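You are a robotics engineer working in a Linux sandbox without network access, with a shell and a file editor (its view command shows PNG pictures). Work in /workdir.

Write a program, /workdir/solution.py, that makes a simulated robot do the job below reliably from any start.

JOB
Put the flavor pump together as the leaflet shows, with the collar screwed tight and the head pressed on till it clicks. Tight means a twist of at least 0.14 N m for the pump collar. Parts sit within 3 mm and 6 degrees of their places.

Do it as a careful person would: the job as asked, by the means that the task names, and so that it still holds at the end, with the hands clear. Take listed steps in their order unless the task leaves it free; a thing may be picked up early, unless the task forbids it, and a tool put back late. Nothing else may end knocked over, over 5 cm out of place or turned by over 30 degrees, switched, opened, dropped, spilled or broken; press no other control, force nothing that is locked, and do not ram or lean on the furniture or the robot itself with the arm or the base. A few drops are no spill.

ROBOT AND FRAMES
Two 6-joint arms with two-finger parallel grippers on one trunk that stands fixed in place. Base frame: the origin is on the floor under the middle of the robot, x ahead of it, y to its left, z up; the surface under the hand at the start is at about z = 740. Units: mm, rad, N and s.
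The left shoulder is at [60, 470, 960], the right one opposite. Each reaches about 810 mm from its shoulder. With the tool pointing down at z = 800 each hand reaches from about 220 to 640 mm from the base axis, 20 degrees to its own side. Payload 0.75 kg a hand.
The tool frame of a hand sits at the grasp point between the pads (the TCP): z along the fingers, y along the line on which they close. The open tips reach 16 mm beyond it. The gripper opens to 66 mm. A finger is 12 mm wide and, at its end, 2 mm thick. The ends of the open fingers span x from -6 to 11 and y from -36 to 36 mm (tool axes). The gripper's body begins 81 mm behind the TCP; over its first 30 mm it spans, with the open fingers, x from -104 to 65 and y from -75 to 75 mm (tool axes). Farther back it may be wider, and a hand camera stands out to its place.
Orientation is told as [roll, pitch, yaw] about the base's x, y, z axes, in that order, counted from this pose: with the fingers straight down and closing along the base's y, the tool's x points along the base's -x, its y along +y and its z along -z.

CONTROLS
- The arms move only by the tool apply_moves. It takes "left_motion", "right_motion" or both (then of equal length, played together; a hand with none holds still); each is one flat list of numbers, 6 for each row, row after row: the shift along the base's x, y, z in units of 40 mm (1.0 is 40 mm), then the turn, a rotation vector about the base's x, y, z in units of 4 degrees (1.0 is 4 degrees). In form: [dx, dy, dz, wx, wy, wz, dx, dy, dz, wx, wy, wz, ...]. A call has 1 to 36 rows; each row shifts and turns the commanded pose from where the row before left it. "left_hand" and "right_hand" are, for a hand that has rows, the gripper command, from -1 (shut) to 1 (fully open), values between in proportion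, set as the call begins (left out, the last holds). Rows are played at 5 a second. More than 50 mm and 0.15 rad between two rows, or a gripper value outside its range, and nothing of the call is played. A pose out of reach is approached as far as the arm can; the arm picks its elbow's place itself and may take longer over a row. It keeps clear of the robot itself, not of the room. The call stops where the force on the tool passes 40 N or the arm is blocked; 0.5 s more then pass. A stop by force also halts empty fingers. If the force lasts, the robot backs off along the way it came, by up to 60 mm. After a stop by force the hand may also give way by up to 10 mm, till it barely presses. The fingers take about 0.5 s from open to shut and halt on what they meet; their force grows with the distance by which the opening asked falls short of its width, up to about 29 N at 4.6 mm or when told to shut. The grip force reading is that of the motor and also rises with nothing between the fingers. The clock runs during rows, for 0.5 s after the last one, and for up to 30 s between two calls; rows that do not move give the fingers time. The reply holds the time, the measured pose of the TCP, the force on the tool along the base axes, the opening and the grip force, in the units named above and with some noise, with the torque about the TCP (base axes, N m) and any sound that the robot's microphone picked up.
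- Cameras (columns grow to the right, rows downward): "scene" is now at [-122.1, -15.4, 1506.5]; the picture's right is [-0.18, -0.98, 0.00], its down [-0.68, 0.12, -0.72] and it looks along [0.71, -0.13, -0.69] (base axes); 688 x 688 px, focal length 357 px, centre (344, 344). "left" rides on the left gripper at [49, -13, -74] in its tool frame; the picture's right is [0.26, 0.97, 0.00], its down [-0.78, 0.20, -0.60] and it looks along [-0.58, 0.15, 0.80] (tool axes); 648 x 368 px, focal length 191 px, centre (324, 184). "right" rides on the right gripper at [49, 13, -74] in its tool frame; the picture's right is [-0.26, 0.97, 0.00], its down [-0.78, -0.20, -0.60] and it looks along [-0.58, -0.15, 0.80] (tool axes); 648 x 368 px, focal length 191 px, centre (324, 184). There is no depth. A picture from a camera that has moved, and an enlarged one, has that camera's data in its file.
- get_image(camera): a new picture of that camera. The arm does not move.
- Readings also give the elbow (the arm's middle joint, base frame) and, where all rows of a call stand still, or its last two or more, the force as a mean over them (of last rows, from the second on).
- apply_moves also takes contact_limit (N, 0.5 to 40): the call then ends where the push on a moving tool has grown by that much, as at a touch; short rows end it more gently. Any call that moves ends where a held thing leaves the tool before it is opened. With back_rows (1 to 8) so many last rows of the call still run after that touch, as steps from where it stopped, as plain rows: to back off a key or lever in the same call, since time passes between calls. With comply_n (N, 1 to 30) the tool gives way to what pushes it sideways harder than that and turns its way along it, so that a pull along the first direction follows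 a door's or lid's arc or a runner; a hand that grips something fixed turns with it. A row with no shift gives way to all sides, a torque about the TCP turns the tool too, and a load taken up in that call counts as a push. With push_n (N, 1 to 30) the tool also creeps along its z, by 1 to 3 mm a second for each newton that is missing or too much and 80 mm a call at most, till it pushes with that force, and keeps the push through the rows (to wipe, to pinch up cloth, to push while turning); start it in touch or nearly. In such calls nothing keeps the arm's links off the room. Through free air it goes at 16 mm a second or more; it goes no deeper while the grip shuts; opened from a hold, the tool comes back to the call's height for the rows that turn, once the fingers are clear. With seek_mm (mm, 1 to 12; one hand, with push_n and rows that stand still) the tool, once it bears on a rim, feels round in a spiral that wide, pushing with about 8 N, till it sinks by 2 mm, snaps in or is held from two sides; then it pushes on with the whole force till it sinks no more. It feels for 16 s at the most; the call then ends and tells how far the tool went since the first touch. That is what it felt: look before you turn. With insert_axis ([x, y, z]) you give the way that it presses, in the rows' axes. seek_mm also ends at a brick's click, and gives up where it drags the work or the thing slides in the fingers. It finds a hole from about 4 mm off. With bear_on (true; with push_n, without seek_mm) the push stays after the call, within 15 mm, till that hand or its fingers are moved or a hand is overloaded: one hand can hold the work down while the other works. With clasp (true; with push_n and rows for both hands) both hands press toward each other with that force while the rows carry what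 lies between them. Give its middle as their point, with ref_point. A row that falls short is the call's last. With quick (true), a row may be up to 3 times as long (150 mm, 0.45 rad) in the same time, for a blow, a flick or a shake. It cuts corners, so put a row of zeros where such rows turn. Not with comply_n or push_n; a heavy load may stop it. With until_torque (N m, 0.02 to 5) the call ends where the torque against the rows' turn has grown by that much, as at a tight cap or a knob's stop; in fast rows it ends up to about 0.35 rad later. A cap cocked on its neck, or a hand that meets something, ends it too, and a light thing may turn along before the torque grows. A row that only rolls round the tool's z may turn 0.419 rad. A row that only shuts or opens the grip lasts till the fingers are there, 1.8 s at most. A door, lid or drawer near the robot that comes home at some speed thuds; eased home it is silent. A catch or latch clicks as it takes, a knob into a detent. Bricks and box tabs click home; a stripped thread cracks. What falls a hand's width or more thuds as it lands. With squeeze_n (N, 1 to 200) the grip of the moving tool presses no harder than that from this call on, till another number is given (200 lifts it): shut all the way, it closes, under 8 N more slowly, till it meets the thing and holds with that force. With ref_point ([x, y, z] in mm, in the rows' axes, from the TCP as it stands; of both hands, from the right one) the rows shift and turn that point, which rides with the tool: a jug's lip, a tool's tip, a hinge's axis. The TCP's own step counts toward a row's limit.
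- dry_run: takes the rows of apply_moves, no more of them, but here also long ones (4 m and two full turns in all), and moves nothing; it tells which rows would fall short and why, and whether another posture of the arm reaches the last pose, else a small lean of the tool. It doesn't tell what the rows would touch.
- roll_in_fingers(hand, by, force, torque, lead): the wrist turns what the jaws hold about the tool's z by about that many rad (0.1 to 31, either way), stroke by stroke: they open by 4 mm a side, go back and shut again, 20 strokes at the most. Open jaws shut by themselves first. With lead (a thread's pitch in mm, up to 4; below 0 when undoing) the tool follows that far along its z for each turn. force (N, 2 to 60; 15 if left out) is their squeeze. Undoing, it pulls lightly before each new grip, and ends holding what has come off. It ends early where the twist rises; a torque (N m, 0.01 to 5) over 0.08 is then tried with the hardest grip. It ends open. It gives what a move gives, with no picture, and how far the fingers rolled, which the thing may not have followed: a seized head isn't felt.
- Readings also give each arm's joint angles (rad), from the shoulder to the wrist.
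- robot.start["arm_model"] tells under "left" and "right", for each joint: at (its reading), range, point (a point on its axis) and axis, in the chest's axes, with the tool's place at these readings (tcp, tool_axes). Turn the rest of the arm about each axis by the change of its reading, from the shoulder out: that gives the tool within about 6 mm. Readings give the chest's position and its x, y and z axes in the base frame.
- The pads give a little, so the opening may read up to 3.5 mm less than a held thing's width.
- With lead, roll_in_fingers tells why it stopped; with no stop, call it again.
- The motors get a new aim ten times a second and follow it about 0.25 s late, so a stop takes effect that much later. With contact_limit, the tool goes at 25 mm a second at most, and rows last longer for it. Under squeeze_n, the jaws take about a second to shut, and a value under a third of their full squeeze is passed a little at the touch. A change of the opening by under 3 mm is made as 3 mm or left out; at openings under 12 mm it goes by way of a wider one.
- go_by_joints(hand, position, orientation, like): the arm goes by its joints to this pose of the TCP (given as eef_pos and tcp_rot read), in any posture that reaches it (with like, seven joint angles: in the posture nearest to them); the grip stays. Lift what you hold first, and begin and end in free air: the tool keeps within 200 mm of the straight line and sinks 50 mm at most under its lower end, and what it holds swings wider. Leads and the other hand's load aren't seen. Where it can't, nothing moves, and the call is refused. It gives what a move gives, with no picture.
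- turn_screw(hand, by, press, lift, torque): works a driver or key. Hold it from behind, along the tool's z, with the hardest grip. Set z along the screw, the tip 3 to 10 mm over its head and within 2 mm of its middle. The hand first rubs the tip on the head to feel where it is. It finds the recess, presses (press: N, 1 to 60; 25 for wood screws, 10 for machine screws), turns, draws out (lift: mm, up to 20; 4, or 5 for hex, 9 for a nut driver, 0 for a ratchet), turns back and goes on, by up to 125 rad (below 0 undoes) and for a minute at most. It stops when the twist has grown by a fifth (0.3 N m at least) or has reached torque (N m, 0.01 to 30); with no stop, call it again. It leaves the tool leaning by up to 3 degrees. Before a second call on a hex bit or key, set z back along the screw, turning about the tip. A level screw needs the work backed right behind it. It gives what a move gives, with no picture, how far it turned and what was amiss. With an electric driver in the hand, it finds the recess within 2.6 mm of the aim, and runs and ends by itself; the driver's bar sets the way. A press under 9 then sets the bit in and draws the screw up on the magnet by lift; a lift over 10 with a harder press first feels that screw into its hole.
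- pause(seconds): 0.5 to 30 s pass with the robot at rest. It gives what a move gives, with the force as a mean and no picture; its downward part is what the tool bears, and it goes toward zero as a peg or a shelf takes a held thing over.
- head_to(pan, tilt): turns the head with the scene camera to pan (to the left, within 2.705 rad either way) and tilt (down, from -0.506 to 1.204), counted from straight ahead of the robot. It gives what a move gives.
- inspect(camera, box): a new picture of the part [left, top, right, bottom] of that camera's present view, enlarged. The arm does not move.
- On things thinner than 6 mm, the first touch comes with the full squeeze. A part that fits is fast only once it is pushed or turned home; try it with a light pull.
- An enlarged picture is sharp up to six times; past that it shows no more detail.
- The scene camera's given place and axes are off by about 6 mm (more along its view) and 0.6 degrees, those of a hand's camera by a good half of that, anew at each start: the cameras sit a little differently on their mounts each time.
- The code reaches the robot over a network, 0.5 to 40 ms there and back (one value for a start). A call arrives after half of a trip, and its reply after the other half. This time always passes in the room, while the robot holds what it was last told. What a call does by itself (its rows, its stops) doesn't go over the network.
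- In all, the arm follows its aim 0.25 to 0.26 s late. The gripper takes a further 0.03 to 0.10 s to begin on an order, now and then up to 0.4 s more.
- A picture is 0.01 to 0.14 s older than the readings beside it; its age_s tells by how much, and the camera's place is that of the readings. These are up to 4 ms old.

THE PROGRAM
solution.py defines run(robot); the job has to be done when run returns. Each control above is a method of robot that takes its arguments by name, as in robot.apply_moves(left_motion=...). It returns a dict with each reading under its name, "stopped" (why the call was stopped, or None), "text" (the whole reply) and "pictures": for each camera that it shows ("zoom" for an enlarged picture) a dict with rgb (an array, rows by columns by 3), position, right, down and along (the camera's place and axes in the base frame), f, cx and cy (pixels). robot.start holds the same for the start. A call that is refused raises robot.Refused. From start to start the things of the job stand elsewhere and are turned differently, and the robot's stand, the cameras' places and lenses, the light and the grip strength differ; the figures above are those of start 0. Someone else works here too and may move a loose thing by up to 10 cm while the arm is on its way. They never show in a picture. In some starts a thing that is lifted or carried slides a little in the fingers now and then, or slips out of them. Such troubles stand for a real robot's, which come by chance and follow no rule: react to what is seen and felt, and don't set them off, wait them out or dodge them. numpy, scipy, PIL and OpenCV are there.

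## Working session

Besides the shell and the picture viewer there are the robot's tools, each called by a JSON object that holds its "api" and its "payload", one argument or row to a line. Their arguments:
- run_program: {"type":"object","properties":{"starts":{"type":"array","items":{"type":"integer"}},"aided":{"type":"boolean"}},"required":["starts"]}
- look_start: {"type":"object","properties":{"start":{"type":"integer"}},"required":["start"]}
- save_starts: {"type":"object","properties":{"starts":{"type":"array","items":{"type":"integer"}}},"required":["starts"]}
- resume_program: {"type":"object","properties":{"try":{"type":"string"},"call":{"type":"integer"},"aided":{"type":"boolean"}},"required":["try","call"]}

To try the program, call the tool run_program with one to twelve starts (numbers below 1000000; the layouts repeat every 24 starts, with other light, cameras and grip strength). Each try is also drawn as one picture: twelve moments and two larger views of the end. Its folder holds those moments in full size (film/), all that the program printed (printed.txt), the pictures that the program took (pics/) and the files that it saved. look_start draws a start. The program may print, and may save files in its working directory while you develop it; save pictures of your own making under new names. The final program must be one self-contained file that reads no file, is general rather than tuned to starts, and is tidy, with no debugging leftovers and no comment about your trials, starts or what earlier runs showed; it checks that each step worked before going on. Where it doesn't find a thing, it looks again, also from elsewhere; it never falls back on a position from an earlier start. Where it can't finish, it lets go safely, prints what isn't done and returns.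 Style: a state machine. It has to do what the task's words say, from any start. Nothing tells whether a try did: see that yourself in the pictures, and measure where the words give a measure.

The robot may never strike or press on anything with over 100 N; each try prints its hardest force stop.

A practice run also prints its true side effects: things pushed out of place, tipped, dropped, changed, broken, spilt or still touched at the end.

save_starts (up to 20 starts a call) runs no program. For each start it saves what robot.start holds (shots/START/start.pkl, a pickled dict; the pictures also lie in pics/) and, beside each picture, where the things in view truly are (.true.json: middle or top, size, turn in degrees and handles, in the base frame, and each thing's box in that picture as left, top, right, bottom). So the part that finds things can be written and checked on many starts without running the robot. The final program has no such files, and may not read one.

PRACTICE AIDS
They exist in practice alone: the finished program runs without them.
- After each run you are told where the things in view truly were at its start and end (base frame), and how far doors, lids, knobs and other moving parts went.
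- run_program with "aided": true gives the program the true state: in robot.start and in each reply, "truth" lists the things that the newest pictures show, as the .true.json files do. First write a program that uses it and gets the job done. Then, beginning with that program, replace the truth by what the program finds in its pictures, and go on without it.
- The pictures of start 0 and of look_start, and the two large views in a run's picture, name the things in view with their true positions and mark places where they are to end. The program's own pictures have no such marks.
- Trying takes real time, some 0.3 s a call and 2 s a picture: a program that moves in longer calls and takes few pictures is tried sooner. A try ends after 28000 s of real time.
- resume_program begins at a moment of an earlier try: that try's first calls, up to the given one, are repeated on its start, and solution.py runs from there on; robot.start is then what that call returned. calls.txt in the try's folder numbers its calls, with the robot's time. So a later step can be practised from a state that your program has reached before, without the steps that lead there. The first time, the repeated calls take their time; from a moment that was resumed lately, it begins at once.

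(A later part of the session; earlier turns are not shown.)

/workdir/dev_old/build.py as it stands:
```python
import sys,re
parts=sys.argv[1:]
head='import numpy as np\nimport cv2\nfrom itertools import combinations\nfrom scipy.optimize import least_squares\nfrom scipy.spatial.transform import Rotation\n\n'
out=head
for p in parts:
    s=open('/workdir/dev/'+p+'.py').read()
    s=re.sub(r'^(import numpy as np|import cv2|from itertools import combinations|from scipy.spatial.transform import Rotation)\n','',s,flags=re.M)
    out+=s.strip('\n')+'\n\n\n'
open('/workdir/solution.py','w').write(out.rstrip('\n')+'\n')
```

```bash
cd /workdir/dev; cat vis.py eyes.py
```

```text
import cv2


def unit(vectors):
    return vectors / np.maximum(np.linalg.norm(vectors, axis=-1, keepdims=True), 1e-9)


def nudge(x):
    """Small rigid motion: three shifts and a rotation vector."""
    return pose(x[:3], turn(x[3:6]))


class Loft:
    """Body swept along z. Its section is a core rectangle grown by the profile's radius."""

    def __init__(self, profile, rims=(), core=(0, 0), at=(0, 0, 0), axes=None, sides=True):
        self.profile = np.array(profile, float)
        self.rims = [self.profile[i] for i in rims]
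        self.core = np.array(core, float)
        self.frame = pose(at, axes)
        self.sides = sides

    def holds(self, points, margin):
        p = apply(inv(self.frame), points)
        radius, z = self.profile.T
        out = np.maximum(np.abs(p[..., :2]) - self.core, 0)
        return ((p[..., 2] > z[0] + margin) & (p[..., 2] < z[-1] - margin)
                & (np.hypot(out[..., 0], out[..., 1]) < np.interp(p[..., 2], z, radius) - margin))

    def distance(self, points):
        p = apply(inv(self.frame), points)
        radius, z = self.profile.T
        out = np.maximum(np.abs(p[..., :2]) - self.core, 0)
        beside = np.hypot(out[..., 0], out[..., 1]) - np.interp(p[..., 2], z, radius)
        beyond = np.maximum(z[0] - p[..., 2], p[..., 2] - z[-1])
        return np.hypot(np.maximum(beside, 0), np.maximum(beyond, 0)) + np.minimum(np.maximum(beside, beyond), 0)

    def skin(self, step):
        radius, z = self.profile.T
        levels = np.linspace(z[0], z[-1], int((z[-1] - z[0]) / step) + 2)
        return apply(self.frame, np.vstack([self.rim(np.interp(h, z, radius), h, step)[0] for h in levels]))

    def rim(self, radius, z, step):
        count = 4 * int(np.ceil(max(np.pi * radius / 2 / step, 2)))
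        a = (np.arange(count) + 0.5) * 2 * np.pi / count
        out = np.column_stack([np.cos(a), np.sin(a)])
        points, normals = [out * radius + np.sign(out) * self.core], [out]
        for k in (0, 1):
            count = int(2 * self.core[1 - k] / step)
            run = ((np.arange(count) + 0.5) / max(count, 1) * 2 - 1) * self.core[1 - k]
            for s in (-1, 1):
                out = np.tile(np.eye(2)[k] * s, (count, 1))
                points.append(out * (self.core[k] + radius) + np.outer(run, np.eye(2)[1 - k]))
                normals.append(out)
        points, normals = np.vstack(points), np.vstack(normals)
        return (np.column_stack([points, np.full(len(points), z)]),
                np.column_stack([-normals[:, 1], normals[:, 0], np.zeros(len(points))]))

    def flanks(self, eye, step):
        for (r0, z0), (r1, z1) in zip(self.profile[:-1], self.profile[1:]):
            count = int(np.hypot(r1 - r0, z1 - z0) / step + 0.5)
            if z1 - z0 < 0.2 or not count:
                continue
            t = (np.arange(count) + 0.5) / count
            for corner in {(sx * self.core[0], sy * self.core[1]) for sx in (-1, 1) for sy in (-1, 1)}:
                d = eye[:2] - corner
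                cosine = (r0 + (r1 - r0) / (z1 - z0) * (eye[2] - z0)) / max(np.hypot(*d), 1e-6)
                for s in (-1, 1) if abs(cosine) < 1 else ():
                    a = np.arctan2(d[1], d[0]) + s * np.arccos(cosine)
                    out = np.array([np.cos(a), np.sin(a)])
                    if (out * corner >= 0).all():
                        way = np.append(out * (r1 - r0), z1 - z0)
                        yield (np.append(corner + out * r0, z0) + np.outer(t, way),
                               np.tile(way / np.linalg.norm(way), (count, 1)))

    def edges(self, eye, step):
        found = [self.rim(r, z, step) for r, z in self.rims]
        if self.sides:
            found += self.flanks(apply(inv(self.frame), eye), step)
        return [(apply(self.frame, p), t @ self.frame[:3, :3].T) for p, t in found]


class Coil(Loft):
    """Right-handed spring; its wire has the given heights at whole and part turns."""

    def __init__(self, radius, wire, turns, heights):
        super().__init__([(radius + wire, heights[0] - wire), (radius + wire, heights[-1] + wire)])
        self.radius, self.wire, self.turns, self.heights = radius, wire, turns, heights

    def edges(self, eye, step):
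        u = np.arange(0, self.turns[-1], max(step, 1.0) * 1.5 / (2 * np.pi * self.radius))
        a = 2 * np.pi * u
        middle = np.column_stack([self.radius * np.cos(a), self.radius * np.sin(a), np.interp(u, self.turns, self.heights)])
        tangents = unit(np.gradient(middle, axis=0))
        out = unit(np.cross(tangents, eye - middle)) * self.wire
        return [(middle + out, tangents), (middle - out, tangents)]


class Sphere(Loft):
    def __init__(self, radius):
        a = np.linspace(0, np.pi, 9)
        super().__init__(np.column_stack([np.sin(a), 1 - np.cos(a)]) * radius)
        self.radius = radius

    def edges(self, eye, step):
        way = eye - UP * self.radius
        axes = np.linalg.svd(way[None])[2][[1, 2, 0]].T
        points, tangents = self.rim(self.radius * (1 + 0.5 * self.radius ** 2 / (way @ way)), 0, step)
        return [(points @ axes.T + UP * self.radius, tangents @ axes.T)]


class Shape:
    def __init__(self, solids, hollows=(), clear=False):
        self.solids, self.hollows, self.clear = solids, hollows, clear
        self.skin = np.vstack([solid.skin(8) for solid in solids])
        self.middle = (self.skin.min(0) + self.skin.max(0)) / 2
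        self.radius = np.linalg.norm(self.skin - self.middle, axis=1).max()
        spots = np.random.default_rng(0).uniform(self.skin.min(0), self.skin.max(0), (2000, 3))
        self.inside = spots[self.distance(spots) < -2][:20]

    def distance(self, points):
        return np.min([solid.distance(points) for solid in self.solids], axis=0)

    def holds(self, points, margin=0.0):
        inside = np.any([s.holds(points, margin) for s in self.solids], axis=0)
        for hollow in self.hollows:
            inside &= ~hollow.holds(points, -margin - 0.01)
        return inside

    def hides(self, points, eye, margin=0.25):
        ways = eye - points
        lengths = np.linalg.norm(ways, axis=1)[:, None]
        steps = np.minimum(np.cumsum(np.linspace(0.7, 6.0, 70)), lengths) / lengths
        return self.holds(points[:, None] + steps[..., None] * ways[:, None], margin).any(1)

    def edges(self, eye, step):
        found = [e for loft in [*self.solids, *self.hollows] for e in loft.edges(eye, step)]
        points, tangents = np.vstack([p for p, _ in found]), np.vstack([t for _, t in found])
        seen = np.ones(len(points), bool) if isinstance(self.solids[0], Coil) else ~self.hides(points, eye)
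        return points[seen], tangents[seen]


class Picture:
    def __init__(self, data):
        self.rgb = data["rgb"]
        self.f, self.centre = data["f"], np.array([data["cx"], data["cy"]]) - 0.5
        u, _, vt = np.linalg.svd(np.array([data["right"], data["down"], data["along"]]).T)
        self.pose = pose(data["position"], u @ vt)
        self.size = np.array(self.rgb.shape[1::-1])
        self.blocked = np.zeros(self.rgb.shape[:2], np.uint8)
        r, g, b = np.moveaxis(np.log(self.rgb.astype(np.float32) + 25), 2, 0)
        self.tone = cv2.GaussianBlur(np.dstack([(r + g + b) / 3, r - g, g - b]), (0, 0), 0.8)
        self.maps = {}

    def pixels(self, points):
        """Pixels of points given in the camera's frame."""
        return self.centre + self.f * points[..., :2] / np.maximum(points[..., 2:], 1.0)

    def sample(self, pixels, image=None):
        pixels = pixels.astype(np.float32)
        return cv2.remap(self.tone if image is None else image, pixels[..., 0], pixels[..., 1],
                         cv2.INTER_LINEAR, borderMode=cv2.BORDER_REPLICATE)

    def contour(self, shape, frame, spacing=6.0):
        """Edge points of a shape at frame in the camera, with their pixels and normals."""
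        eye = inv(frame)[:3, 3]
        points, tangents = shape.edges(eye, spacing * max(np.linalg.norm(eye), 60) / self.f)
        seen = apply(frame, points)
        pixels = self.pixels(seen)
        run = self.pixels(apply(frame, points + 0.05 * tangents)) - pixels
        keep = (seen[:, 2] > 15) & (np.linalg.norm(run, axis=1) * seen[:, 2] > 0.01 * self.f)
        return points[keep], pixels[keep], unit(run[keep]) @ [[0, 1], [-1, 0]]

    def outline(self, shape, frame, screens=()):
        """The part of the contour that is in the picture and that neither mask nor screens hide."""
        points, pixels, normals = self.contour(shape, frame)
        seen = apply(frame, points)
        keep = (pixels > 3).all(1) & (pixels < self.size - 4).all(1)
        index = np.round(pixels[keep]).astype(int)
        keep[keep] = self.blocked[index[:, 1], index[:, 0]] == 0
        for screen, place in screens:
            middle, ways = apply(place, screen.middle), unit(seen)
            near = keep & (np.linalg.norm(middle - ways * (ways @ middle)[:, None], axis=1) < screen.radius)
            if near.any():
                keep[near] = ~screen.hides(apply(inv(place), seen[near]), inv(place)[:3, 3])
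        return points[keep], pixels[keep], normals[keep]

    def steps_across(self, pixels, normals, reach):
        """Edges on each point's normal: their offsets and their weights from 0 to 1."""
        offsets = np.arange(-reach - 2, reach + 3, dtype=float)
        line = pixels[:, None] + offsets[:, None] * normals[:, None]
        along = normals @ [[0, 1], [-1, 0]]
        strips = [self.sample(line + k * along[:, None]) for k in (-2.5, -1.2, 0, 1.2, 2.5)]
        profile = np.mean(strips, axis=0)
        across = np.linalg.norm(profile[:, 2:] - profile[:, :-2], axis=2) / 2
        askew = np.linalg.norm(strips[4] - strips[0], axis=2)[:, 2:-2] / 5
        low, mid, high = across[:, :-2], across[:, 1:-1], across[:, 2:]
        peak = (mid > low) & (mid >= high)
        shift = np.where(peak, 0.5 * (low - high) / np.minimum(low - 2 * mid + high, -1e-9), 0)
        return offsets[2:-2] + shift, peak * mid ** 2 / (mid ** 2 + 0.012 ** 2 + 8 * askew ** 2)

    def edge_maps(self, blur):
        """How much each pixel looks like an edge, for twelve directions of the normal."""
        if blur in self.maps:
            return self.maps[blur]
        tone = cv2.GaussianBlur(self.tone, (0, 0), 0.6 * blur)
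        gx, gy = (cv2.Sobel(tone, cv2.CV_32F, *d) / 8 for d in ((1, 0), (0, 1)))
        xx, xy, yy = (gx * gx).sum(2), (gx * gy).sum(2), (gy * gy).sum(2)
        maps = self.maps[blur] = []
        for a in np.arange(12) * np.pi / 12:
            c, s = np.float32(np.cos(a)), np.float32(np.sin(a))
            across = c * c * xx + 2 * c * s * xy + s * s * yy
            m = across / (across + 10 * (xx + yy - across) + (0.008 / blur) ** 2)
            maps.append(cv2.GaussianBlur(m, (0, 0), 0.7 * blur))
        return maps


def directions(normals):
    return np.round(np.arctan2(normals[:, 1], normals[:, 0]) * 12 / np.pi).astype(int) % 12


def sweep(picture, outlines, reach, blur=1.5):
    """Slides outlines over a picture: (score, index of the outline, shift) of each, best first."""
    maps = [np.pad(m, reach + 1, constant_values=0.1) for m in picture.edge_maps(blur)]
    found, n = [], 2 * reach + 1
    for index, (pixels, normals) in enumerate(outlines):
        if len(pixels) < 8:
            continue
        total = np.zeros((n, n), np.float32)
        for (u, v), k in zip(np.round(pixels).astype(int) + 1, directions(normals)):
            total += maps[k][v:v + n, u:u + n]
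        v, u = np.unravel_index(total.argmax(), total.shape)
        found.append((total[v, u] / len(pixels), index, np.array([u - reach, v - reach], float)))
    return sorted(found, key=lambda f: -f[0])


def linearise(sightings, spread, z):
    """For each sighting: its picture, outline and how the outline's pixels move with z."""
    moved = [sightings((z + 1e-3 * e) * spread) for e in np.eye(len(z))]
    for k, (picture, shape, frame, *screens) in enumerate(sightings(z * spread)):
        points, pixels, normals = picture.outline(shape, frame, *screens)
        slopes = np.stack([picture.pixels(apply(m[k][2], points)) - pixels for m in moved], axis=2) / 1e-3
        scale = picture.f / max(apply(frame, points)[:, 2].mean(), 20) if len(points) else 1.0
        yield picture, pixels, normals, slopes, scale


def catch(sightings, spread):
    """A first guess for fit: each outline is slid over its picture as far as the prior allows."""
    seen = []
    for picture, pixels, normals, slopes, scale in linearise(sightings, spread, np.zeros(len(spread))):
        if len(pixels) >= 12:
            slope = slopes.mean(0)
            reach = int(np.clip(2.5 * np.linalg.norm(slope, axis=1).max(), 3, 110))
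            _, _, shift = sweep(picture, [(pixels, normals)], reach, float(np.clip(np.round(0.4 * scale), 1, 4)))[0]
            seen.append((slope / (0.5 * scale + 1), shift / (0.5 * scale + 1)))
    z, weights = np.zeros(len(spread)), np.ones(len(seen))
    for _ in range(5 if seen else 0):
        info = np.eye(len(z)) + sum(w * s.T @ s for w, (s, _) in zip(weights, seen))
        z = np.linalg.solve(info, sum(w * s.T @ d for w, (s, d) in zip(weights, seen)))
        weights = [1 / (1 + np.sum((s @ z - d) ** 2) / 2) for s, d in seen]
    return z * spread


def fit(sightings, spread, start=None, widths=(5, 3, 2, 1.2, 0.8)):
    """Moves outlines onto the pictures' edges.

    sightings(x) lists (picture, shape, frame in the camera, screens if any) for parameters x, whose
    prior is a zero-mean Gaussian of the given spread. Returns x, its information matrix and, for each
    sighting, the share of its outline that found an edge (NaN where too little of it is in view).
    """
    spread = np.asarray(spread, float)
    z = np.zeros(len(spread)) if start is None else start / spread
    for width in widths:
        blocks = [(np.einsum("ik,ikj->ij", normals, slopes), *picture.steps_across(pixels, normals, int(3 * width + 2)))
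                  if len(pixels) >= 8 else None
                  for picture, pixels, normals, slopes, _ in linearise(sightings, spread, z)]
        step = np.zeros(len(z))
        for _ in range(6):
            info, pull, shares = np.eye(len(z)), -z.copy(), []
            for block in blocks:
                if block is None:
                    shares.append(np.nan)
                    continue
                slopes, offsets, weights = block
                near = weights * np.exp(-0.5 * ((offsets - (slopes @ step)[:, None]) / width) ** 2)
                shares.append(near.max(1).mean())
                near = near / (near.sum(1, keepdims=True) + 0.15) / (4 * width ** 2)
                info += (slopes.T * near.sum(1)) @ slopes
                pull += slopes.T @ (near * offsets).sum(1)
            step = np.linalg.solve(info, pull)
        z = z + step
    return z * spread, info / np.outer(spread, spread), np.array(shares)


class Fingers:
    """The straight edges by which the fingers show in their own hand's camera."""

    LINES = [((3.6, 0.1, 16.3), (-1.0, -0.1, 15.9), 4),
             ((-2.7, 0.1, 14.0), (-22.5, 5.65, -40.3), 24),
             ((7.05, 1.94, 17.3), (13.8, 15.0, -14.4), 20)]
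    HULLS = [[(5, 0, 17), (-2.5, 0, 16.5), (5, 2, 17), (-26, 6, -47), (-22, 24, -47), (17, 6, -37), (17, 23, -37)],
             [(x, y, z) for x, z in ((16, -36), (22, -41), (26, -50), (22, -58), (17, -70), (-29, -57), (-26, -47))
              for y in (6.5, 28.5)]]

    def __init__(self, gap):
        self.gap = gap

    def spread(self, points):
        points = np.asarray(points, float) + [0, self.gap / 2, 0]
        return points, points * [1, -1, 1]

    def edges(self, eye, step):
        runs = [p for a, b, count in self.LINES for p in self.spread(np.linspace(a, b, count))]
        return np.vstack(runs), np.vstack([np.gradient(p, axis=0) / np.linalg.norm(p[1] - p[0]) for p in runs])

    def block(self, picture, frame, margin=1.2):
        for hull in self.HULLS:
            for points in self.spread(hull):
                block_hull(picture, apply(frame, points), margin * picture.f / np.linalg.norm(frame[:3, 3]))


def block_hull(picture, points, margin):
    hull = cv2.convexHull(np.clip(picture.pixels(points), -3e4, 3e4).astype(np.int32))
    cv2.fillConvexPoly(picture.blocked, hull, 1)
    cv2.polylines(picture.blocked, [hull], True, 1, int(2 * margin + 1))
def rigid(axes):
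    u, _, vt = np.linalg.svd(axes)
    return u @ vt


RIGHT_MOUNT = pose([48.6, 13, -74], rigid(np.array([[-0.257, 0.9664, 0], [-0.7747, -0.206, -0.5977],
                                                    [-0.5777, -0.1536, 0.8017]]).T))
MOUNTS = {"right": RIGHT_MOUNT, "left": np.diag([1, -1, 1, 1]) @ RIGHT_MOUNT @ np.diag([-1, 1, 1, 1])}


def on_table(x, y, yaw):
    return pose([x, y, TABLE], about(2, yaw))


class Camera:
    def __init__(self, link, name):
        self.link, self.name = link, name
        self.whole = Picture(link.robot.start["pictures"][name])

    def shoot(self, points=None, margin=1.15):
        """A new picture, enlarged round the given points of the room if there are any."""
        size = self.whole.size
        if points is not None:
            pixels = self.whole.pixels(apply(inv(self.place()), points))
            half = np.clip((np.ptp(pixels, axis=0) / size).max() * margin, 1 / 6, 1) * size / 2
            middle = np.clip((pixels.min(0) + pixels.max(0)) / 2, half, size - half)
            box = np.clip(np.round([middle - half, middle + half]), 0, size)
        if points is None or half[0] > 0.45 * size[0]:
            picture = Picture(self.link("get_image", camera=self.name)["pictures"][self.name])
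        else:
            picture = Picture(self.link("inspect", camera=self.name, box=box.ravel().tolist())["pictures"]["zoom"])
        picture.pose = self.place()
        return picture


class SceneCamera(Camera):
    def __init__(self, link):
        super().__init__(link, "scene")
        self.pose = self.whole.pose

    def place(self):
        return self.pose


class HandCamera(Camera):
    def __init__(self, link, arm):
        super().__init__(link, arm.side)
        self.arm, self.mount = arm, MOUNTS[arm.side]

    def place(self):
        return self.arm.tool() @ self.mount

    def shoot(self, points=None, margin=1.15, mask=True):
        picture = super().shoot(points, margin)
        picture.joints = self.arm.joints()
        if mask:
            Fingers(self.arm.reading("finger_gap")).block(picture, inv(self.mount))
        return picture

    def find_mount(self, pictures):
        """Finds how the camera sits on the hand from the open fingers."""
        fingers = Fingers(self.arm.reading("finger_gap"))
        nominal = MOUNTS[self.name]
        x, _, shares = fit(lambda x: [(p, fingers, inv(nominal @ nudge(x))) for p in pictures],
                           [2, 2, 3.5, 0.005, 0.005, 0.005], widths=(6, 4, 2, 1.2, 0.8))
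        self.mount = nominal @ nudge(x)
        for picture in pictures:
            fingers.block(picture, inv(self.mount))
        return np.mean(shares)


def resect(picture, tool, mount, stand):
    """True tool pose from one picture of the stand, its covariance, and how well the outline fits."""
    def frame(x):
        return inv(tool @ nudge(x) @ mount) @ stand

    guesses = [np.array([0, 0, 0, a, b, c]) for a in (-0.05, 0, 0.05) for b in (-0.06, 0, 0.06) for c in (-0.05, 0, 0.05)]
    results = []
    for _, index, shift in sweep(picture, [picture.outline(STAND, frame(x))[1:] for x in guesses], 25)[:3]:
        start = guesses[index].copy()
        start[:3] = -mount[:3, :3] @ np.append(shift, 0) * apply(frame(start), [0, 0, 30])[2] / picture.f
        results.append(fit(lambda x: [(picture, STAND, frame(x))], [15] * 3 + [0.08] * 3, start, (4, 3, 2, 1.2, 0.8, 0.8)))
        if results[-1][2][0] > 0.7:
            break
    x, info, shares = max(results, key=lambda r: r[2][0])
    return tool @ nudge(x), np.linalg.inv(info), shares[0]


def find_offsets(arms, views, stand):
    """Joint offsets of both arms and the stand's pose, from tool poses seen relative to the stand."""
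    spread = np.array([0.025, 0.015, 0.015, 0.06, 0.06, 0.06] * 2 + [15, 15, 0.03])

    def misses(z):
        x = z * spread
        found = [z]
        for arm, joints, seen, covariance in views:
            k = 6 * arms.index(arm)
            tool = arm.kin.forward(joints + x[k:k + 6]) @ TOOL_SHIFT
            error = inv(stand @ pose([x[12], x[13], 0], about(2, x[14])) @ seen) @ tool
            noise = covariance + np.diag([0.8 ** 2] * 3 + [0.004 ** 2] * 3)
            found.append(np.linalg.solve(np.linalg.cholesky(noise), between(np.eye(4), error)))
        return np.concatenate(found)

    result = least_squares(misses, np.zeros(15), loss="soft_l1", f_scale=2.0)
    x = result.x * spread
    for k, arm in enumerate(arms):
        arm.offsets = x[6 * k:6 * k + 6]
    return stand @ pose([x[12], x[13], 0], about(2, x[14])), np.abs(result.fun[15:]).reshape(-1, 6).max(1)
```

```bash
cd /workdir/dev; cat kin.py xdev.py dbg.py build.py mock.py
```

```text
import numpy as np
from scipy.spatial.transform import Rotation

UP = np.array([0.0, 0.0, 1.0])
TOOL_DOWN = np.diag([-1.0, 1.0, -1.0])


def turn(vector):
    return Rotation.from_rotvec(vector).as_matrix()


def turn_of(matrix):
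    return Rotation.from_matrix(matrix).as_rotvec()


def about(axis, angle):
    c, s = np.cos(angle), np.sin(angle)
    i, j = (axis + 1) % 3, (axis + 2) % 3
    m = np.eye(3)
    m[i, i], m[i, j], m[j, i], m[j, j] = c, -s, s, c
    return m


def pose(point, axes=None):
    m = np.eye(4)
    m[:3, 3] = point
    if axes is not None:
        m[:3, :3] = axes
    return m


def inv(m):
    return pose(-m[:3, :3].T @ m[:3, 3], m[:3, :3].T)


def shifted(m, shift):
    return pose(m[:3, 3] + shift, m[:3, :3])


def between(a, b):
    """Shift and rotation vector, in base axes, that take pose a to pose b."""
    return np.append(b[:3, 3] - a[:3, 3], turn_of(b[:3, :3] @ a[:3, :3].T))


def spun(angle):
    return pose(np.zeros(3), about(2, angle))


def yaw_of(m):
    return np.arctan2(m[1, 0] - m[0, 1], m[0, 0] + m[1, 1])


def upright(m):
    return pose(m[:3, 3], about(2, yaw_of(m)))


def apply(m, points):
    return np.asarray(points) @ m[:3, :3].T + m[:3, 3]


def wrap(angle, period=2 * np.pi):
    return (angle + period / 2) % period - period / 2


def tool_axes(yaw, tilt):
    """Fingers leaning from straight down by tilt towards the heading yaw, closing level."""
    return about(2, yaw) @ about(1, -tilt) @ TOOL_DOWN


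class Kinematics:
    """Waist, shoulder, elbow and a ball wrist; joint angles as read, without the unused third."""

    def __init__(self, model, chest):
        points, at = np.array(model["point"]), model["at"]
        self.shoulder = points[1] + chest
        self.upper = np.linalg.norm(points[3] - points[1])
        self.fore = np.linalg.norm(points[5] - points[3])
        self.hand = np.linalg.norm(model["tcp"] - points[5])
        self.crook = np.arccos((points[3] - points[1])[2] / self.upper) - at[1]
        self.side = np.sign(model["axis"][0][2])
        self.limits = np.delete(np.array(model["range"]), 2, axis=0)

    def chain(self, q):
        """Tool pose, and a point on and the direction of each joint's axis."""
        s = self.side
        waist = about(2, s * q[0])
        elbow = self.shoulder + waist @ about(1, q[1] + self.crook) @ UP * self.upper
        fore = waist @ about(1, q[1] + q[2])
        wrist = elbow + fore[:, 2] * self.fore
        rolled = fore @ about(2, s * q[3])
        axes = rolled @ about(1, q[4]) @ about(2, s * q[5])
        points = np.array([self.shoulder, self.shoulder, elbow, wrist, wrist, wrist])
        lines = np.array([s * UP, waist[:, 1], waist[:, 1], s * fore[:, 2], rolled[:, 1], s * axes[:, 2]])
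        return pose(wrist + axes[:, 2] * self.hand, axes), points, lines

    def forward(self, q):
        return self.chain(q)[0]

    def inverse(self, tool):
        """Joint angles for a tool pose, with the elbow up and the wrist bent forward, or None."""
        s = self.side
        d = tool[:3, 3] - tool[:3, 2] * self.hand - self.shoulder
        span = np.linalg.norm(d)
        bend = (span ** 2 - self.upper ** 2 - self.fore ** 2) / (2 * self.upper * self.fore)
        if abs(bend) >= 1:
            return None
        bend = np.arccos(bend)
        heading = np.arctan2(d[1], d[0])
        lean = np.arccos(d[2] / span) - np.arctan2(self.fore * np.sin(bend), self.upper + self.fore * np.cos(bend))
        m = (about(2, heading) @ about(1, lean + bend)).T @ tool[:3, :3]
        pitch = np.arccos(np.clip(m[2, 2], -1, 1))
        a, b = np.arctan2(m[1, 2], m[0, 2]), np.arctan2(m[2, 1], -m[2, 0])
        return np.array([s * heading, lean - self.crook, bend + self.crook, s * a, pitch, s * b])
import pickle,time,os,traceback
np.set_printoptions(precision=2,suppress=True,linewidth=160)
LOG=[];TRACE=[];RATINGS=[];STROKES=[];PLAYS=[];NCALL=[0];NSHOW=[0];LINES=[];TRUTH={};JOB=[None];TAG=['']
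def SAY(*a):
    LINES.append(' '.join(str(round(float(v),2) if isinstance(v,(float,np.floating)) else v) for v in a))
    open('say.txt','a').write(LINES[-1]+'\n')
_print=print
def print(*a): SAY('!!',*a);_print(*a)
def keep(tag,pic,**kw):
    LOG.append(dict(tag=tag,png=cv2.imencode('.png',pic.rgb)[1],f=pic.f,centre=pic.centre,pose=pic.pose,blocked=np.packbits(pic.blocked),**kw))
def overlay(pic,items,text=''):
    im=(255*(pic.rgb/255.)**0.7).astype(np.uint8);im[pic.blocked>0]=im[pic.blocked>0]*0.8+np.array([0,0,40])
    for k,it in enumerate(items):
        for u in pic.outline(*it)[1]: cv2.circle(im,tuple(int(round(v*8)) for v in u),7,[(0,255,0),(255,0,255),(0,200,255)][k%3],-1,cv2.LINE_AA,3)
    if pic.size[1]<400: im=im[::-1,::-1].copy()
    cv2.putText(im,text,(4,18),0,0.6,(255,255,0),2,cv2.LINE_AA);return im
def put(im,tag):
    os.makedirs('v',exist_ok=True);cv2.imwrite('v/%03d_%s.jpg'%(NSHOW[0],tag.replace(' ','_')),im[...,::-1]);NSHOW[0]+=1
def SHOW(things,sights,shares,x):
    tag=TAG[0]+' '+things[0].name.split()[-1];pics=[]
    for s in sights:
        if s[0] not in pics: pics.append(s[0])
    for p in pics:
        if hasattr(p,'shown'): continue
        p.shown=1;idx=[i for i,s in enumerate(sights) if s[0] is p]
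        keep(tag,p,n=NSHOW[0],frames=[sights[i][2] for i in idx],things=[t.name for t in things],call=NCALL[0])
        put(overlay(p,[sights[i][1:] for i in idx],'%d %s %s'%(NSHOW[0],tag,shares[idx])),tag)
    SAY('   ',NSHOW[0]-1,things[0].name.split()[-1],shares,*np.round(x[:6*len(things)].reshape(-1,6)*[1,1,1,57.3,57.3,57.3],1))
NAMES={'stand':'pump stand','drying block':'drying block','jar':'square pump jar','barrel':'pump barrel','ball':'valve ball','spring':'return spring','plunger':'pump plunger','collar':'pump collar','dose ring':'dose ring','cup':'dosing cup','head':'pump head'}
_call=Link.__call__
def _logged(self,control,**kw):
    NCALL[0]+=1
    r=_call(self,control,**kw);self.text=r.get('text','')
    for l in self.text.split('\n'):
        if l.startswith('heard'): SAY('  ',l,'call',NCALL[0])
    if r.get('pictures'):
        for t in r.get('truth',[]): TRUTH[t['name']]=dict(t,call=NCALL[0])
    return r
Link.__call__=_logged
_play=Arm.play
def _played(self,aims,**kw):
    ok=_play(self,aims,**kw)
    PLAYS.append(dict(n=NCALL[0],side=self.side,rows=len(aims),aim=self.aim.copy(),q=self.joints(),tool=self.tool(),text=self.link.text,force=self.reading('wrist_force'),torque=self.reading('torque'),gap=self.gap(),t=self.link.readings['clock'],push=self.push(),kw=kw,trace=len(TRACE)))
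    return ok
Arm.play=_played
_ov=Overview.__init__
def _kept(self,picture,*a):
    _ov(self,picture,*a);keep('overview',picture,args=a,call=NCALL[0],truth=dict(TRUTH))
Overview.__init__=_kept
def dump(): pickle.dump(dict(log=LOG,trace=TRACE,plays=PLAYS,ratings=RATINGS,strokes=STROKES),open('log.pkl','wb'))
def tell(*things):
    for t in things:
        u=TRUTH.get(NAMES[t.name])
        if u: SAY('   truth',t.name,u['centre'],u['foot_top_z'],u['yaw'],u['tilt'],'@',u['call'])
def ENTER(job,state):
    c=job.cell;ix=lambda l,v:None if v is None else l.index(v)
    if TAG[0] in('check','screw') and JOB[0] is not None: tell(JOB[0])
    TAG[0]=state.name.lower();JOB[0]=job.step.part if job.steps else None
    SAY(state.name,JOB[0].name if JOB[0] else '','call',NCALL[0],'t',int(c.link.readings['clock']),'cpu',int(time.process_time()))
    s=dict(n=NCALL[0],show=NSHOW[0],state=state.name,readings={k:v for k,v in c.link.readings.items() if k!='pictures'},arms=[{k:getattr(a,k) for k in('offsets','lag','sag','way','aim')} for a in c.arms],mounts=[c.cameras[a].mount for a in c.arms],
           things=[(t.pose,ix(c.arms,t.holder),ix(c.things,t.base),ix(list(t.grips),t.grip)) for t in c.things],scene=c.scene.pose,left=len(job.steps),job={k:v for k,v in job.__dict__.items() if k not in('cell','steps')})
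    os.makedirs('ck',exist_ok=True);pickle.dump(s,open('ck/%d.pkl'%NCALL[0],'wb'))
def restore(robot,run,n,live=True):
    s=pickle.load(open(f'/workdir/runs/{run}/ck/{n}.pkl','rb'));first=pickle.load(open(f'/workdir/runs/{run}/start.pkl','rb'))
    robot.start={**first,**s['readings'],**{k:v for k,v in robot.start.items() if k!='pictures'}}
    if live: pickle.dump(first,open('start.pkl','wb'))
    _a=Arm.anchor;Arm.anchor=lambda self:None;job=Job(robot);Arm.anchor=_a;c=job.cell;NCALL[0]=s['n'];NSHOW[0]=s['show']
    for a,d,m in zip(c.arms,s['arms'],s['mounts']):
        a.__dict__.update(d);c.cameras[a].mount=m
    at=lambda l,i:None if i is None else l[i]
    for t,(p,h,b,g) in zip(c.things,s['things']): t.pose,t.holder,t.base,t.grip=p,at(c.arms,h),at(c.things,b),at(t.grips,g)
    c.scene.pose=s['scene'];job.steps=job.steps[len(job.steps)-s['left']:];job.__dict__.update(s['job'])
    return job,State[s['state']]
RESUME=None
def run(robot):
    try:
        if RESUME: job,state=restore(robot,*RESUME)
        else:
            pickle.dump(dict(robot.start),open('start.pkl','wb'));job,state=Job(robot),State.CALIBRATE
        job.run(state)
    except Exception: SAY(traceback.format_exc());_print(traceback.format_exc()[-300:])
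    finally: dump()
import sys,os,pickle,glob,json,time,re
exec(open('/workdir/dev/head.py').read())
from PIL import Image
np.set_printoptions(precision=2,suppress=True,linewidth=170)
for _m in('kin','vis','arm','shapes','eyes','scan','world','cell','job'): exec(compile(open(f'/workdir/dev/{_m}.py').read(),f'/workdir/dev/{_m}.py','exec'))
TRACE=[];RATINGS=[];STROKES=[]
def SAY(*a): print(*[round(float(v),2) if isinstance(v,(float,np.floating)) else v for v in a])
def SHOW(*a): pass
ENTER=PEER=DEV=SHOW
NAMES={'stand':'pump stand','drying block':'drying block','jar':'square pump jar','barrel':'pump barrel','ball':'valve ball','spring':'return spring','plunger':'pump plunger','collar':'pump collar','dose ring':'dose ring','cup':'dosing cup','head':'pump head'}
def save(im,p='/tmp/m.png'): Image.fromarray(im).save(p)
def topic(e):
    p=Picture(dict(rgb=e['rgb'] if 'rgb' in e else cv2.imdecode(e['png'],1),f=e['f'],cx=e['centre'][0]+.5,cy=e['centre'][1]+.5,position=e['pose'][:3,3],right=e['pose'][:3,0],down=e['pose'][:3,1],along=e['pose'][:3,2]))
    p.blocked=np.unpackbits(e['blocked'])[:p.blocked.size].reshape(p.blocked.shape);return p
def draw(pic,items=(),scale=1,gamma=0.7,text=None,stretch=False,mask=True,flip=False):
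    im=pic.rgb/255.
    if stretch:
        lo,hi=np.percentile(im,[stretch,99.7]);im=np.clip((im-lo)/(hi-lo),0,1)
    im=(255*im**gamma).astype(np.uint8)
    if mask: im[pic.blocked>0]=im[pic.blocked>0]*0.7+np.array([0,0,60])
    im=cv2.resize(im,None,fx=scale,fy=scale,interpolation=cv2.INTER_CUBIC)
    for it in items:
        shape,frame=it[:2];col=it[2] if len(it)>2 else (0,255,0)
        _,px,_=pic.outline(shape,frame)
        for u in (px+0.5)*scale-0.5: cv2.circle(im,tuple(int(round(v*8)) for v in u),5,col,-1,cv2.LINE_AA,3)
    if flip: im=im[::-1,::-1].copy()
    if text: cv2.putText(im,text,(4,16),cv2.FONT_HERSHEY_SIMPLEX,0.5,(255,255,0),1,cv2.LINE_AA)
    return im
def grid(ims,cols,w=None,out='/tmp/m.png'):
    w=w or ims[0].shape[1]
    ims=[cv2.resize(i,(w,int(i.shape[0]*w/i.shape[1])),interpolation=cv2.INTER_AREA) for i in ims]
    rows=[ims[i:i+cols] for i in range(0,len(ims),cols)]
    W=np.zeros((sum(max(i.shape[0] for i in r) for r in rows),cols*w,3),np.uint8);y=0
    for r in rows:
        for j,i in enumerate(r): W[y:y+i.shape[0],j*w:(j+1)*w]=i
        y+=max(i.shape[0] for i in r)
    save(W,out)
def loadlog(run): return pickle.load(open(f'/workdir/runs/{run}/log.pkl','rb'))
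from scipy.spatial import cKDTree
def fitshape(pics,build,par,widths=(10,6,4,2.5,1.5,1,1),cam=(.4,.4,.4,.002,.002,.002)):
    """par: name->(value,sigma); build(values)->(shape,world frame)"""
    names=list(par);x0=np.r_[[par[n][0] for n in names],np.zeros(6*len(pics))];sp=np.r_[[par[n][1] for n in names],np.tile(cam,len(pics))];N=len(names)
    def sight(z,k):
        x=x0+z*sp;s,F=build(dict(zip(names,x)));return s,inv(pics[k].pose@nudge(x[N+6*k:N+6*k+6]))@F
    z=np.zeros(len(x0))
    for w in widths:
        blocks=[]
        for k,p in enumerate(pics):
            _,px,nr=p.outline(*sight(z,k));S=np.zeros((len(px),len(z)))
            for j in list(range(N))+list(range(N+6*k,N+6*k+6)):
                e=np.zeros(len(z));e[j]=1e-3;_,p2,_=p.outline(*sight(z+e,k));d,i=cKDTree(p2).query(px)
                S[:,j]=np.where(d<0.3,((p2[i]-px)*nr).sum(1)/1e-3,0)
            blocks.append((S,*p.steps_across(px,nr,int(3*w+2))))
        step=np.zeros(len(z))
        for _ in range(6):
            info,pull,sh=np.eye(len(z)),-z.copy(),[]
            for S,o,wt in blocks:
                near=wt*np.exp(-.5*((o-(S@step)[:,None])/w)**2);sh.append(near.max(1).mean())
                near=near/(near.sum(1,keepdims=True)+.15)/(4*w*w);info+=(S.T*near.sum(1))@S;pull+=S.T@(near*o).sum(1)
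            step=np.linalg.solve(info,pull)
        z=z+step
    x=x0+z*sp;sd=np.sqrt(np.diag(np.linalg.inv(info)))*sp
    print(' '.join(f'{n}={v:.2f}({s:.2f})' for n,v,s in zip(names,x,sd)),np.array(sh))
    return [sight(z,k) for k in range(len(pics))]
def crop(im,pic,s,F,scale,m=25):
    _,px,_=pic.outline(s,F);a=np.maximum((px.min(0)-m)*scale,0).astype(int);b=((px.max(0)+m)*scale).astype(int)
    c=im[a[1]:b[1],a[0]:b[0]][::-1,::-1];h,w=c.shape[:2];n=max(h,w);o=np.zeros((n,n,3),np.uint8);o[:h,:w]=c;return o
import sys,re
args=sys.argv[1:];final='--final' in args;args=[a for a in args if a!='--final']
parts='kin vis arm shapes eyes scan world cell job'.split()+args
head=open('/workdir/dev/head.py').read()
out=head.rstrip('\n')+'\n\n'
for p in parts:
    s=open('/workdir/dev/'+p+'.py').read()
    s=re.sub(r'^(import numpy as np|import cv2|from scipy.spatial.transform import Rotation)\n','',s,flags=re.M)
    if final: s=re.sub(r'^ *(SAY\(|SHOW\(|TRACE\.|RATINGS\.|STROKES\.|ENTER\(|PEER\(|DEV\().*\n','',s,flags=re.M)
    out+=s.strip('\n')+'\n\n\n'
open('/workdir/solution.py','w').write(out.rstrip('\n')+'\n')
exec(open('/workdir/dev/dbg.py').read())
class R:
    class Refused(Exception): pass
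OUT=[];W=dict(q2=9,q4=9,room=99)
def _anchor(s):
    s.way=np.zeros(6)
    if not hasattr(s,'q'): s.q=np.delete(s.reading('joint angles'),2);s.g=66
Arm.anchor=_anchor;Arm.joints=lambda s:s.q.copy();Arm.gap=lambda s:s.g;Arm.park=Arm.relax=lambda s:None
def _follow(s,path,speed=1):
    for q in path:
        if q[2]<W['q2']: W['q2'],W['w2']=q[2],W['state']
        if q[4]<W['q4']: W['q4'],W['w4']=q[4],W['state']
    s.q=path[-1];return True
Arm.follow=_follow
def _settle(s,goal,*a,**k): s.slide(goal);return 0.0
Arm.settle=Arm.sink=_settle;Arm.bear_down=lambda *a:True;Arm.push=lambda s:0
def _grip(s,gap,**k):
    s.g=gap if gap else (45 if W['state'].startswith('SCREW') else W['job'].step.part.grips[0].width)-2
    s.link.readings[s.side+'_torque']=[0,0,0.5 if W['n']>4 else 0];W['n']+=W['state'].startswith('SCREW');return s.g
Arm.grip=_grip
Cell.shoot=lambda *a:None
Cell.refine=lambda s,pics,spreads,lead:{t:(t.pose,np.ones(len(pics))) for t in spreads}
Cell.survey=lambda s,*a:s.rest(*s.arms) or [];Cell.calibrate=lambda s:None
def SAY(*a):
    if a[0]=='  plan': OUT.append('%s %s%.0f/%.0f%s'%(W['job'].step.part.name.split()[-1][:3],a[1][0].upper(),a[2],a[3],'*' if len(a[4]) else ''))
    if a[0]=='  swing': OUT.append('sw %s%.0f/%.0f/%.0f'%(a[1][0].upper(),a[2],a[3],a[4][0]-a[4][1]))
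def ENTER(job,state): W['state']=state.name+' '+(job.step.part.name if job.steps else '')
def _inb(c,part):
    for arm in sorted(c.arms, key=lambda a: np.linalg.norm(a.kin.shoulder - c.barrel.pose[:3, 3])):
        c.rest(c.other(arm))
        if c.peer(arm,apply(c.barrel.pose,UP*110)): return True
    OUT.append('nopeer');return True
Cell.in_barrel=_inb
_w=Cell.watch
def _watch(*a):
    ok=_w(*a)
    if not ok: OUT.append('nowatch')
    return ok
Cell.watch=_watch
_p=print
def print(*a):
    if 'put together' not in a[0]: OUT.append('<%s: %s>'%(W['state'],a[0][:60]))
def mk(k):
    r=R();r.start=pickle.load(open(f'/workdir/shots/{k}/start.pkl','rb'));job=Job(r);c=job.cell;T={}
    for f in glob.glob(f'/workdir/shots/{k}/pics/*.true.json'):
        j=json.load(open(f));j=j if isinstance(j,list) else j['things'];T.update({t['name']:t for t in j})
    for t in c.things[:7]:
        if NAMES[t.name] in T:
            u=T[NAMES[t.name]];c.note(t,on_table(*u['centre'][:2],np.radians(u['yaw']))@pose([0,32.3*(t is c.head),0]))
        else: c.note(t,on_table(*dict(collar=(540,230),cup=(420,130),jar=(620,170),head=(400,-200)).get(t.name,(400,-100)),0));OUT.append('?'+t.name)
    return job
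if __name__=='__main__':
  MOST_SETBACKS=1
  for k in [int(a) for a in sys.argv[1:]]:
    OUT.clear();W.update(q2=9,q4=9,n=0,state='');job=W['job']=mk(k);t0=time.time();job.run()
    _p(k,' | '.join(OUT),'q2 %.2f %s q4 %.2f %s'%(W['q2'],W['w2'],W['q4'],W['w4']),'%.0fs'%(time.time()-t0))
```

```bash
cd /workdir/runs; for s in 24 27 28 29 30 31 32 33 34 35 36 37; do echo "== $s"; grep calibrated 026_start$s/say.txt | head -3; done; sed -n 1,60p 026_start24/say.txt | cut -c1-150
```

```text
== 24
  calibrated 8 [0.69 0.5  0.61 0.81 0.83 0.77 0.64 1.23] [15.83  5.87] [0.58] [0.04 0.15]
== 27
  calibrated 8 [0.24 0.22 0.37 0.4  0.2  0.38 0.24 0.4 ] [  7.52 -12.01] [0.39] [0.04 0.18]
  calibrated 8 [0.23 0.32 0.32 0.41 0.45 0.24 0.29 0.3 ] [  7.29 -11.91] [0.4] [0.06 0.17]
  calibrated 8 [0.16 0.17 0.33 0.38 0.33 0.38 0.36 0.32] [  7.2  -12.16] [0.39] [0.07 0.16]
== 28
  calibrated 8 [0.45 0.25 0.19 0.39 0.26 0.65 0.65 0.54] [15.35  4.21] [0.32] [ 0.26 -0.8 ]
  calibrated 8 [0.88 0.37 0.34 0.4  0.24 0.58 0.61 0.43] [15.12  4.04] [0.32] [ 0.34 -0.77]
  calibrated 8 [0.3  0.25 0.15 0.26 0.39 0.62 0.6  0.51] [15.27  4.  ] [0.33] [ 0.24 -0.58]
== 29
  calibrated 8 [0.28 0.3  0.4  0.37 0.51 0.94 0.52 0.86] [ -7.75 -17.95] [0.8] [0.02 0.01]
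== 30
  calibrated 8 [0.27 0.36 0.16 0.35 0.48 0.54 0.2  0.48] [-5.11  6.01] [0.64] [0.01 0.18]
== 31
  calibrated 8 [0.55 0.44 0.38 0.65 0.78 0.75 0.62 0.41] [12.18 -0.22] [0.36] [ 0.64 -0.06]
  calibrated 8 [0.66 0.4  0.53 0.52 0.71 0.74 0.59 0.39] [11.67  0.19] [0.36] [ 0.63 -0.08]
  calibrated 8 [0.53 0.38 0.45 0.29 0.78 0.73 0.45 0.3 ] [11.56  0.35] [0.35] [0.62 0.2 ]
== 32
  calibrated 8 [0.26 0.66 0.42 0.18 0.42 0.42 0.16 0.62] [-2.19  2.83] [0.78] [-0.07  0.05]
== 33
  calibrated 8 [0.27 0.69 0.73 0.46 0.66 0.38 0.36 0.51] [-16.83   4.23] [0.71] [0.06 0.58]
== 34
  calibrated 8 [0.67 0.51 0.34 0.43 0.74 0.56 0.46 0.36] [-0.82  1.23] [0.65] [0.07 0.16]
== 35
  calibrated 8 [0.31 0.56 0.22 0.38 0.39 0.72 0.34 1.03] [8.32 1.47] [0.57] [0.03 0.28]
== 36
  calibrated 8 [0.28 0.26 0.12 0.27 0.25 0.45 0.58 0.37] [-0.29  6.  ] [0.79] [0.01 0.03]
== 37
  calibrated 8 [2.59 4.66 2.28 2.63 0.51 0.16 0.3  0.38] [-6.17 21.15] [0.73] [0.03 0.12]
  calibrated 8 [2.21 3.06 1.69 1.87 0.46 0.13 0.42 0.43] [-3.92 19.06] [0.73] [0.03 0.08]
CALIBRATE jar call 2 t 1 cpu 0
  calibrated 8 [0.69 0.5  0.61 0.81 0.83 0.77 0.64 1.23] [15.83  5.87] [0.58] [0.04 0.15]
SURVEY jar call 26 t 71 cpu 5
PICK jar call 29 t 71 cpu 9
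  plan left 6.1 50.0 
    0 jar [0.46] [-0.6 -1.2  0.9  0.   0.1  0.7]
    1 jar [0.49 0.46] [-0.3  0.7  0.6  0.1 -0.3 -0.2]
  gripped [ 0.21 -0.14 -0.94] 35.3
INSERT jar call 62 t 117 cpu 9
    3 jar [0.45 0.4  0.65 0.53] [ 0.   0.1  0.5  0.6 -0.3 -1.9] [ 1.   0.4 -1.   0.3 -0.3 -0.7]
    5 jar [0.49 0.47 0.61 0.55] [ 0.   0.1  0.1 -0.2  0.1 -0.6] [-0.2  0.3  0.6  0.2  0.3  0.1]
  sunk 18.83 [-3.3   4.04] 4.97 35.3
CHECK jar call 88 t 146 cpu 10
    7 jar [0.4  0.78 0.43 0.73] [-0.6 -1.6  2.1  0.  -0.  -0.8] [-0.6 -1.1  0.8 -0.1  0.   0.7]
  seated [ 0.05 -0.48  1.23] [ 0.08 -0.05 -1.47]
   truth jar [578.0, 3.0, 800.0] [748.0, 853.0] -89.0 0 @ 95
SURVEY barrel call 95 t 156 cpu 11
PICK barrel call 100 t 168 cpu 12
  plan right 7.82 55.0 
    8 block [nan] [0. 0. 0. 0. 0. 0.]
!! Setback: the drying block isn't where it was
RECOVER barrel call 104 t 179 cpu 12
SURVEY barrel call 106 t 180 cpu 12
PICK barrel call 110 t 188 cpu 13
  plan right 7.82 55.0 
    9 block [nan] [0. 0. 0. 0. 0. 0.]
!! Setback: the drying block isn't where it was
RECOVER barrel call 113 t 198 cpu 13
SURVEY barrel call 115 t 199 cpu 13
PICK barrel call 119 t 207 cpu 14
  plan right 7.82 55.0 
    10 block [nan] [0. 0. 0. 0. 0. 0.]
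!! Setback: the drying block isn't where it was
RECOVER barrel call 122 t 216 cpu 15
SURVEY barrel call 124 t 218 cpu 15
PICK barrel call 128 t 225 cpu 15
  plan right 7.82 55.0 
    11 block [nan] [0. 0. 0. 0. 0. 0.]
!! Setback: the drying block isn't where it was
RECOVER barrel call 131 t 235 cpu 16
SURVEY barrel call 133 t 237 cpu 16
PICK barrel call 137 t 244 cpu 16
  plan right 7.82 55.0 
    12 block [nan] [0. 0. 0. 0. 0. 0.]
!! Setback: the drying block isn't where it was
RECOVER barrel call 140 t 254 cpu 17
SURVEY barrel call 142 t 256 cpu 17
PICK barrel call 146 t 263 cpu 18
  plan right 7.82 55.0 
    13 block [nan] [0. 0. 0. 0. 0. 0.]
!! Setback: the drying block isn't where it was
RECOVER barrel call 149 t 273 cpu 18
SURVEY barrel call 151 t 274 cpu 18
PICK barrel call 155 t 282 cpu 19
  plan right 7.82 55.0 
    14 block [nan] [0. 0. 0. 0. 0. 0.]
!! Setback: the drying block isn't where it was
RECOVER barrel call 158 t 292 cpu 19
SURVEY barrel call 160 t 293 cpu 19
PICK barrel call 164 t 301 cpu 20
```

```bash
cd /workdir; python3 dev/mont.py 3 520 runs/026_start24/v/008*.jpg runs/026_start24/v/009*.jpg runs/026_start24/v/000*.jpg; ls runs/026_start24 runs/026_start24/pics | head -60; cat dev/mont.py
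```

```text
runs/026_start24:
calls.txt
ck
film
film.png
log.pkl
pics
printed.txt
say.txt
solution.py
start.pkl
v

runs/026_start24/pics:
000_left.json
000_left.png
000_right.json
000_right.png
000_scene.json
000_scene.png
006_zoom.json
006_zoom.png
007_zoom.json
007_zoom.png
009_zoom.json
009_zoom.png
012_left.json
012_left.png
014_left.json
014_left.png
017_left.json
017_left.png
020_left.json
020_left.png
024_right.json
024_right.png
026_right.json
026_right.png
029_right.json
029_right.png
032_right.json
032_right.png
034_zoom.json
034_zoom.png
036_zoom.json
036_zoom.png
037_zoom.json
037_zoom.png
038_zoom.json
038_zoom.png
043_left.json
043_left.png
046_left.json
046_left.png
083_left.json
083_left.png
084_zoom.json
084_zoom.png
087_zoom.json
087_zoom.png
import sys,glob,os
from PIL import Image,ImageDraw
def mont(files,cols,w,out='/tmp/m.png',gamma=None):
    ims=[Image.open(f).convert('RGB') for f in files]
    ims=[im.resize((w,int(im.height*w/im.width)),Image.LANCZOS) for im in ims]
    if gamma: ims=[im.point(lambda v:255*(v/255)**gamma) for im in ims]
    rows=[ims[i:i+cols] for i in range(0,len(ims),cols)]
    H=sum(max(i.height for i in r) for r in rows)
    W=Image.new('RGB',(cols*w,H));y=0;k=0
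    for r in rows:
        for j,im in enumerate(r):
            W.paste(im,(j*w,y));ImageDraw.Draw(W).text((j*w+3,y+3),os.path.basename(files[k]),fill=(255,255,0));k+=1
        y+=max(i.height for i in r)
    W.save(out)
if __name__=='__main__':
    g=float(os.environ['G']) if 'G' in os.environ else None
    mont(sys.argv[3:],int(sys.argv[1]),int(sys.argv[2]),os.environ.get('O','/tmp/m.png'),g)
```

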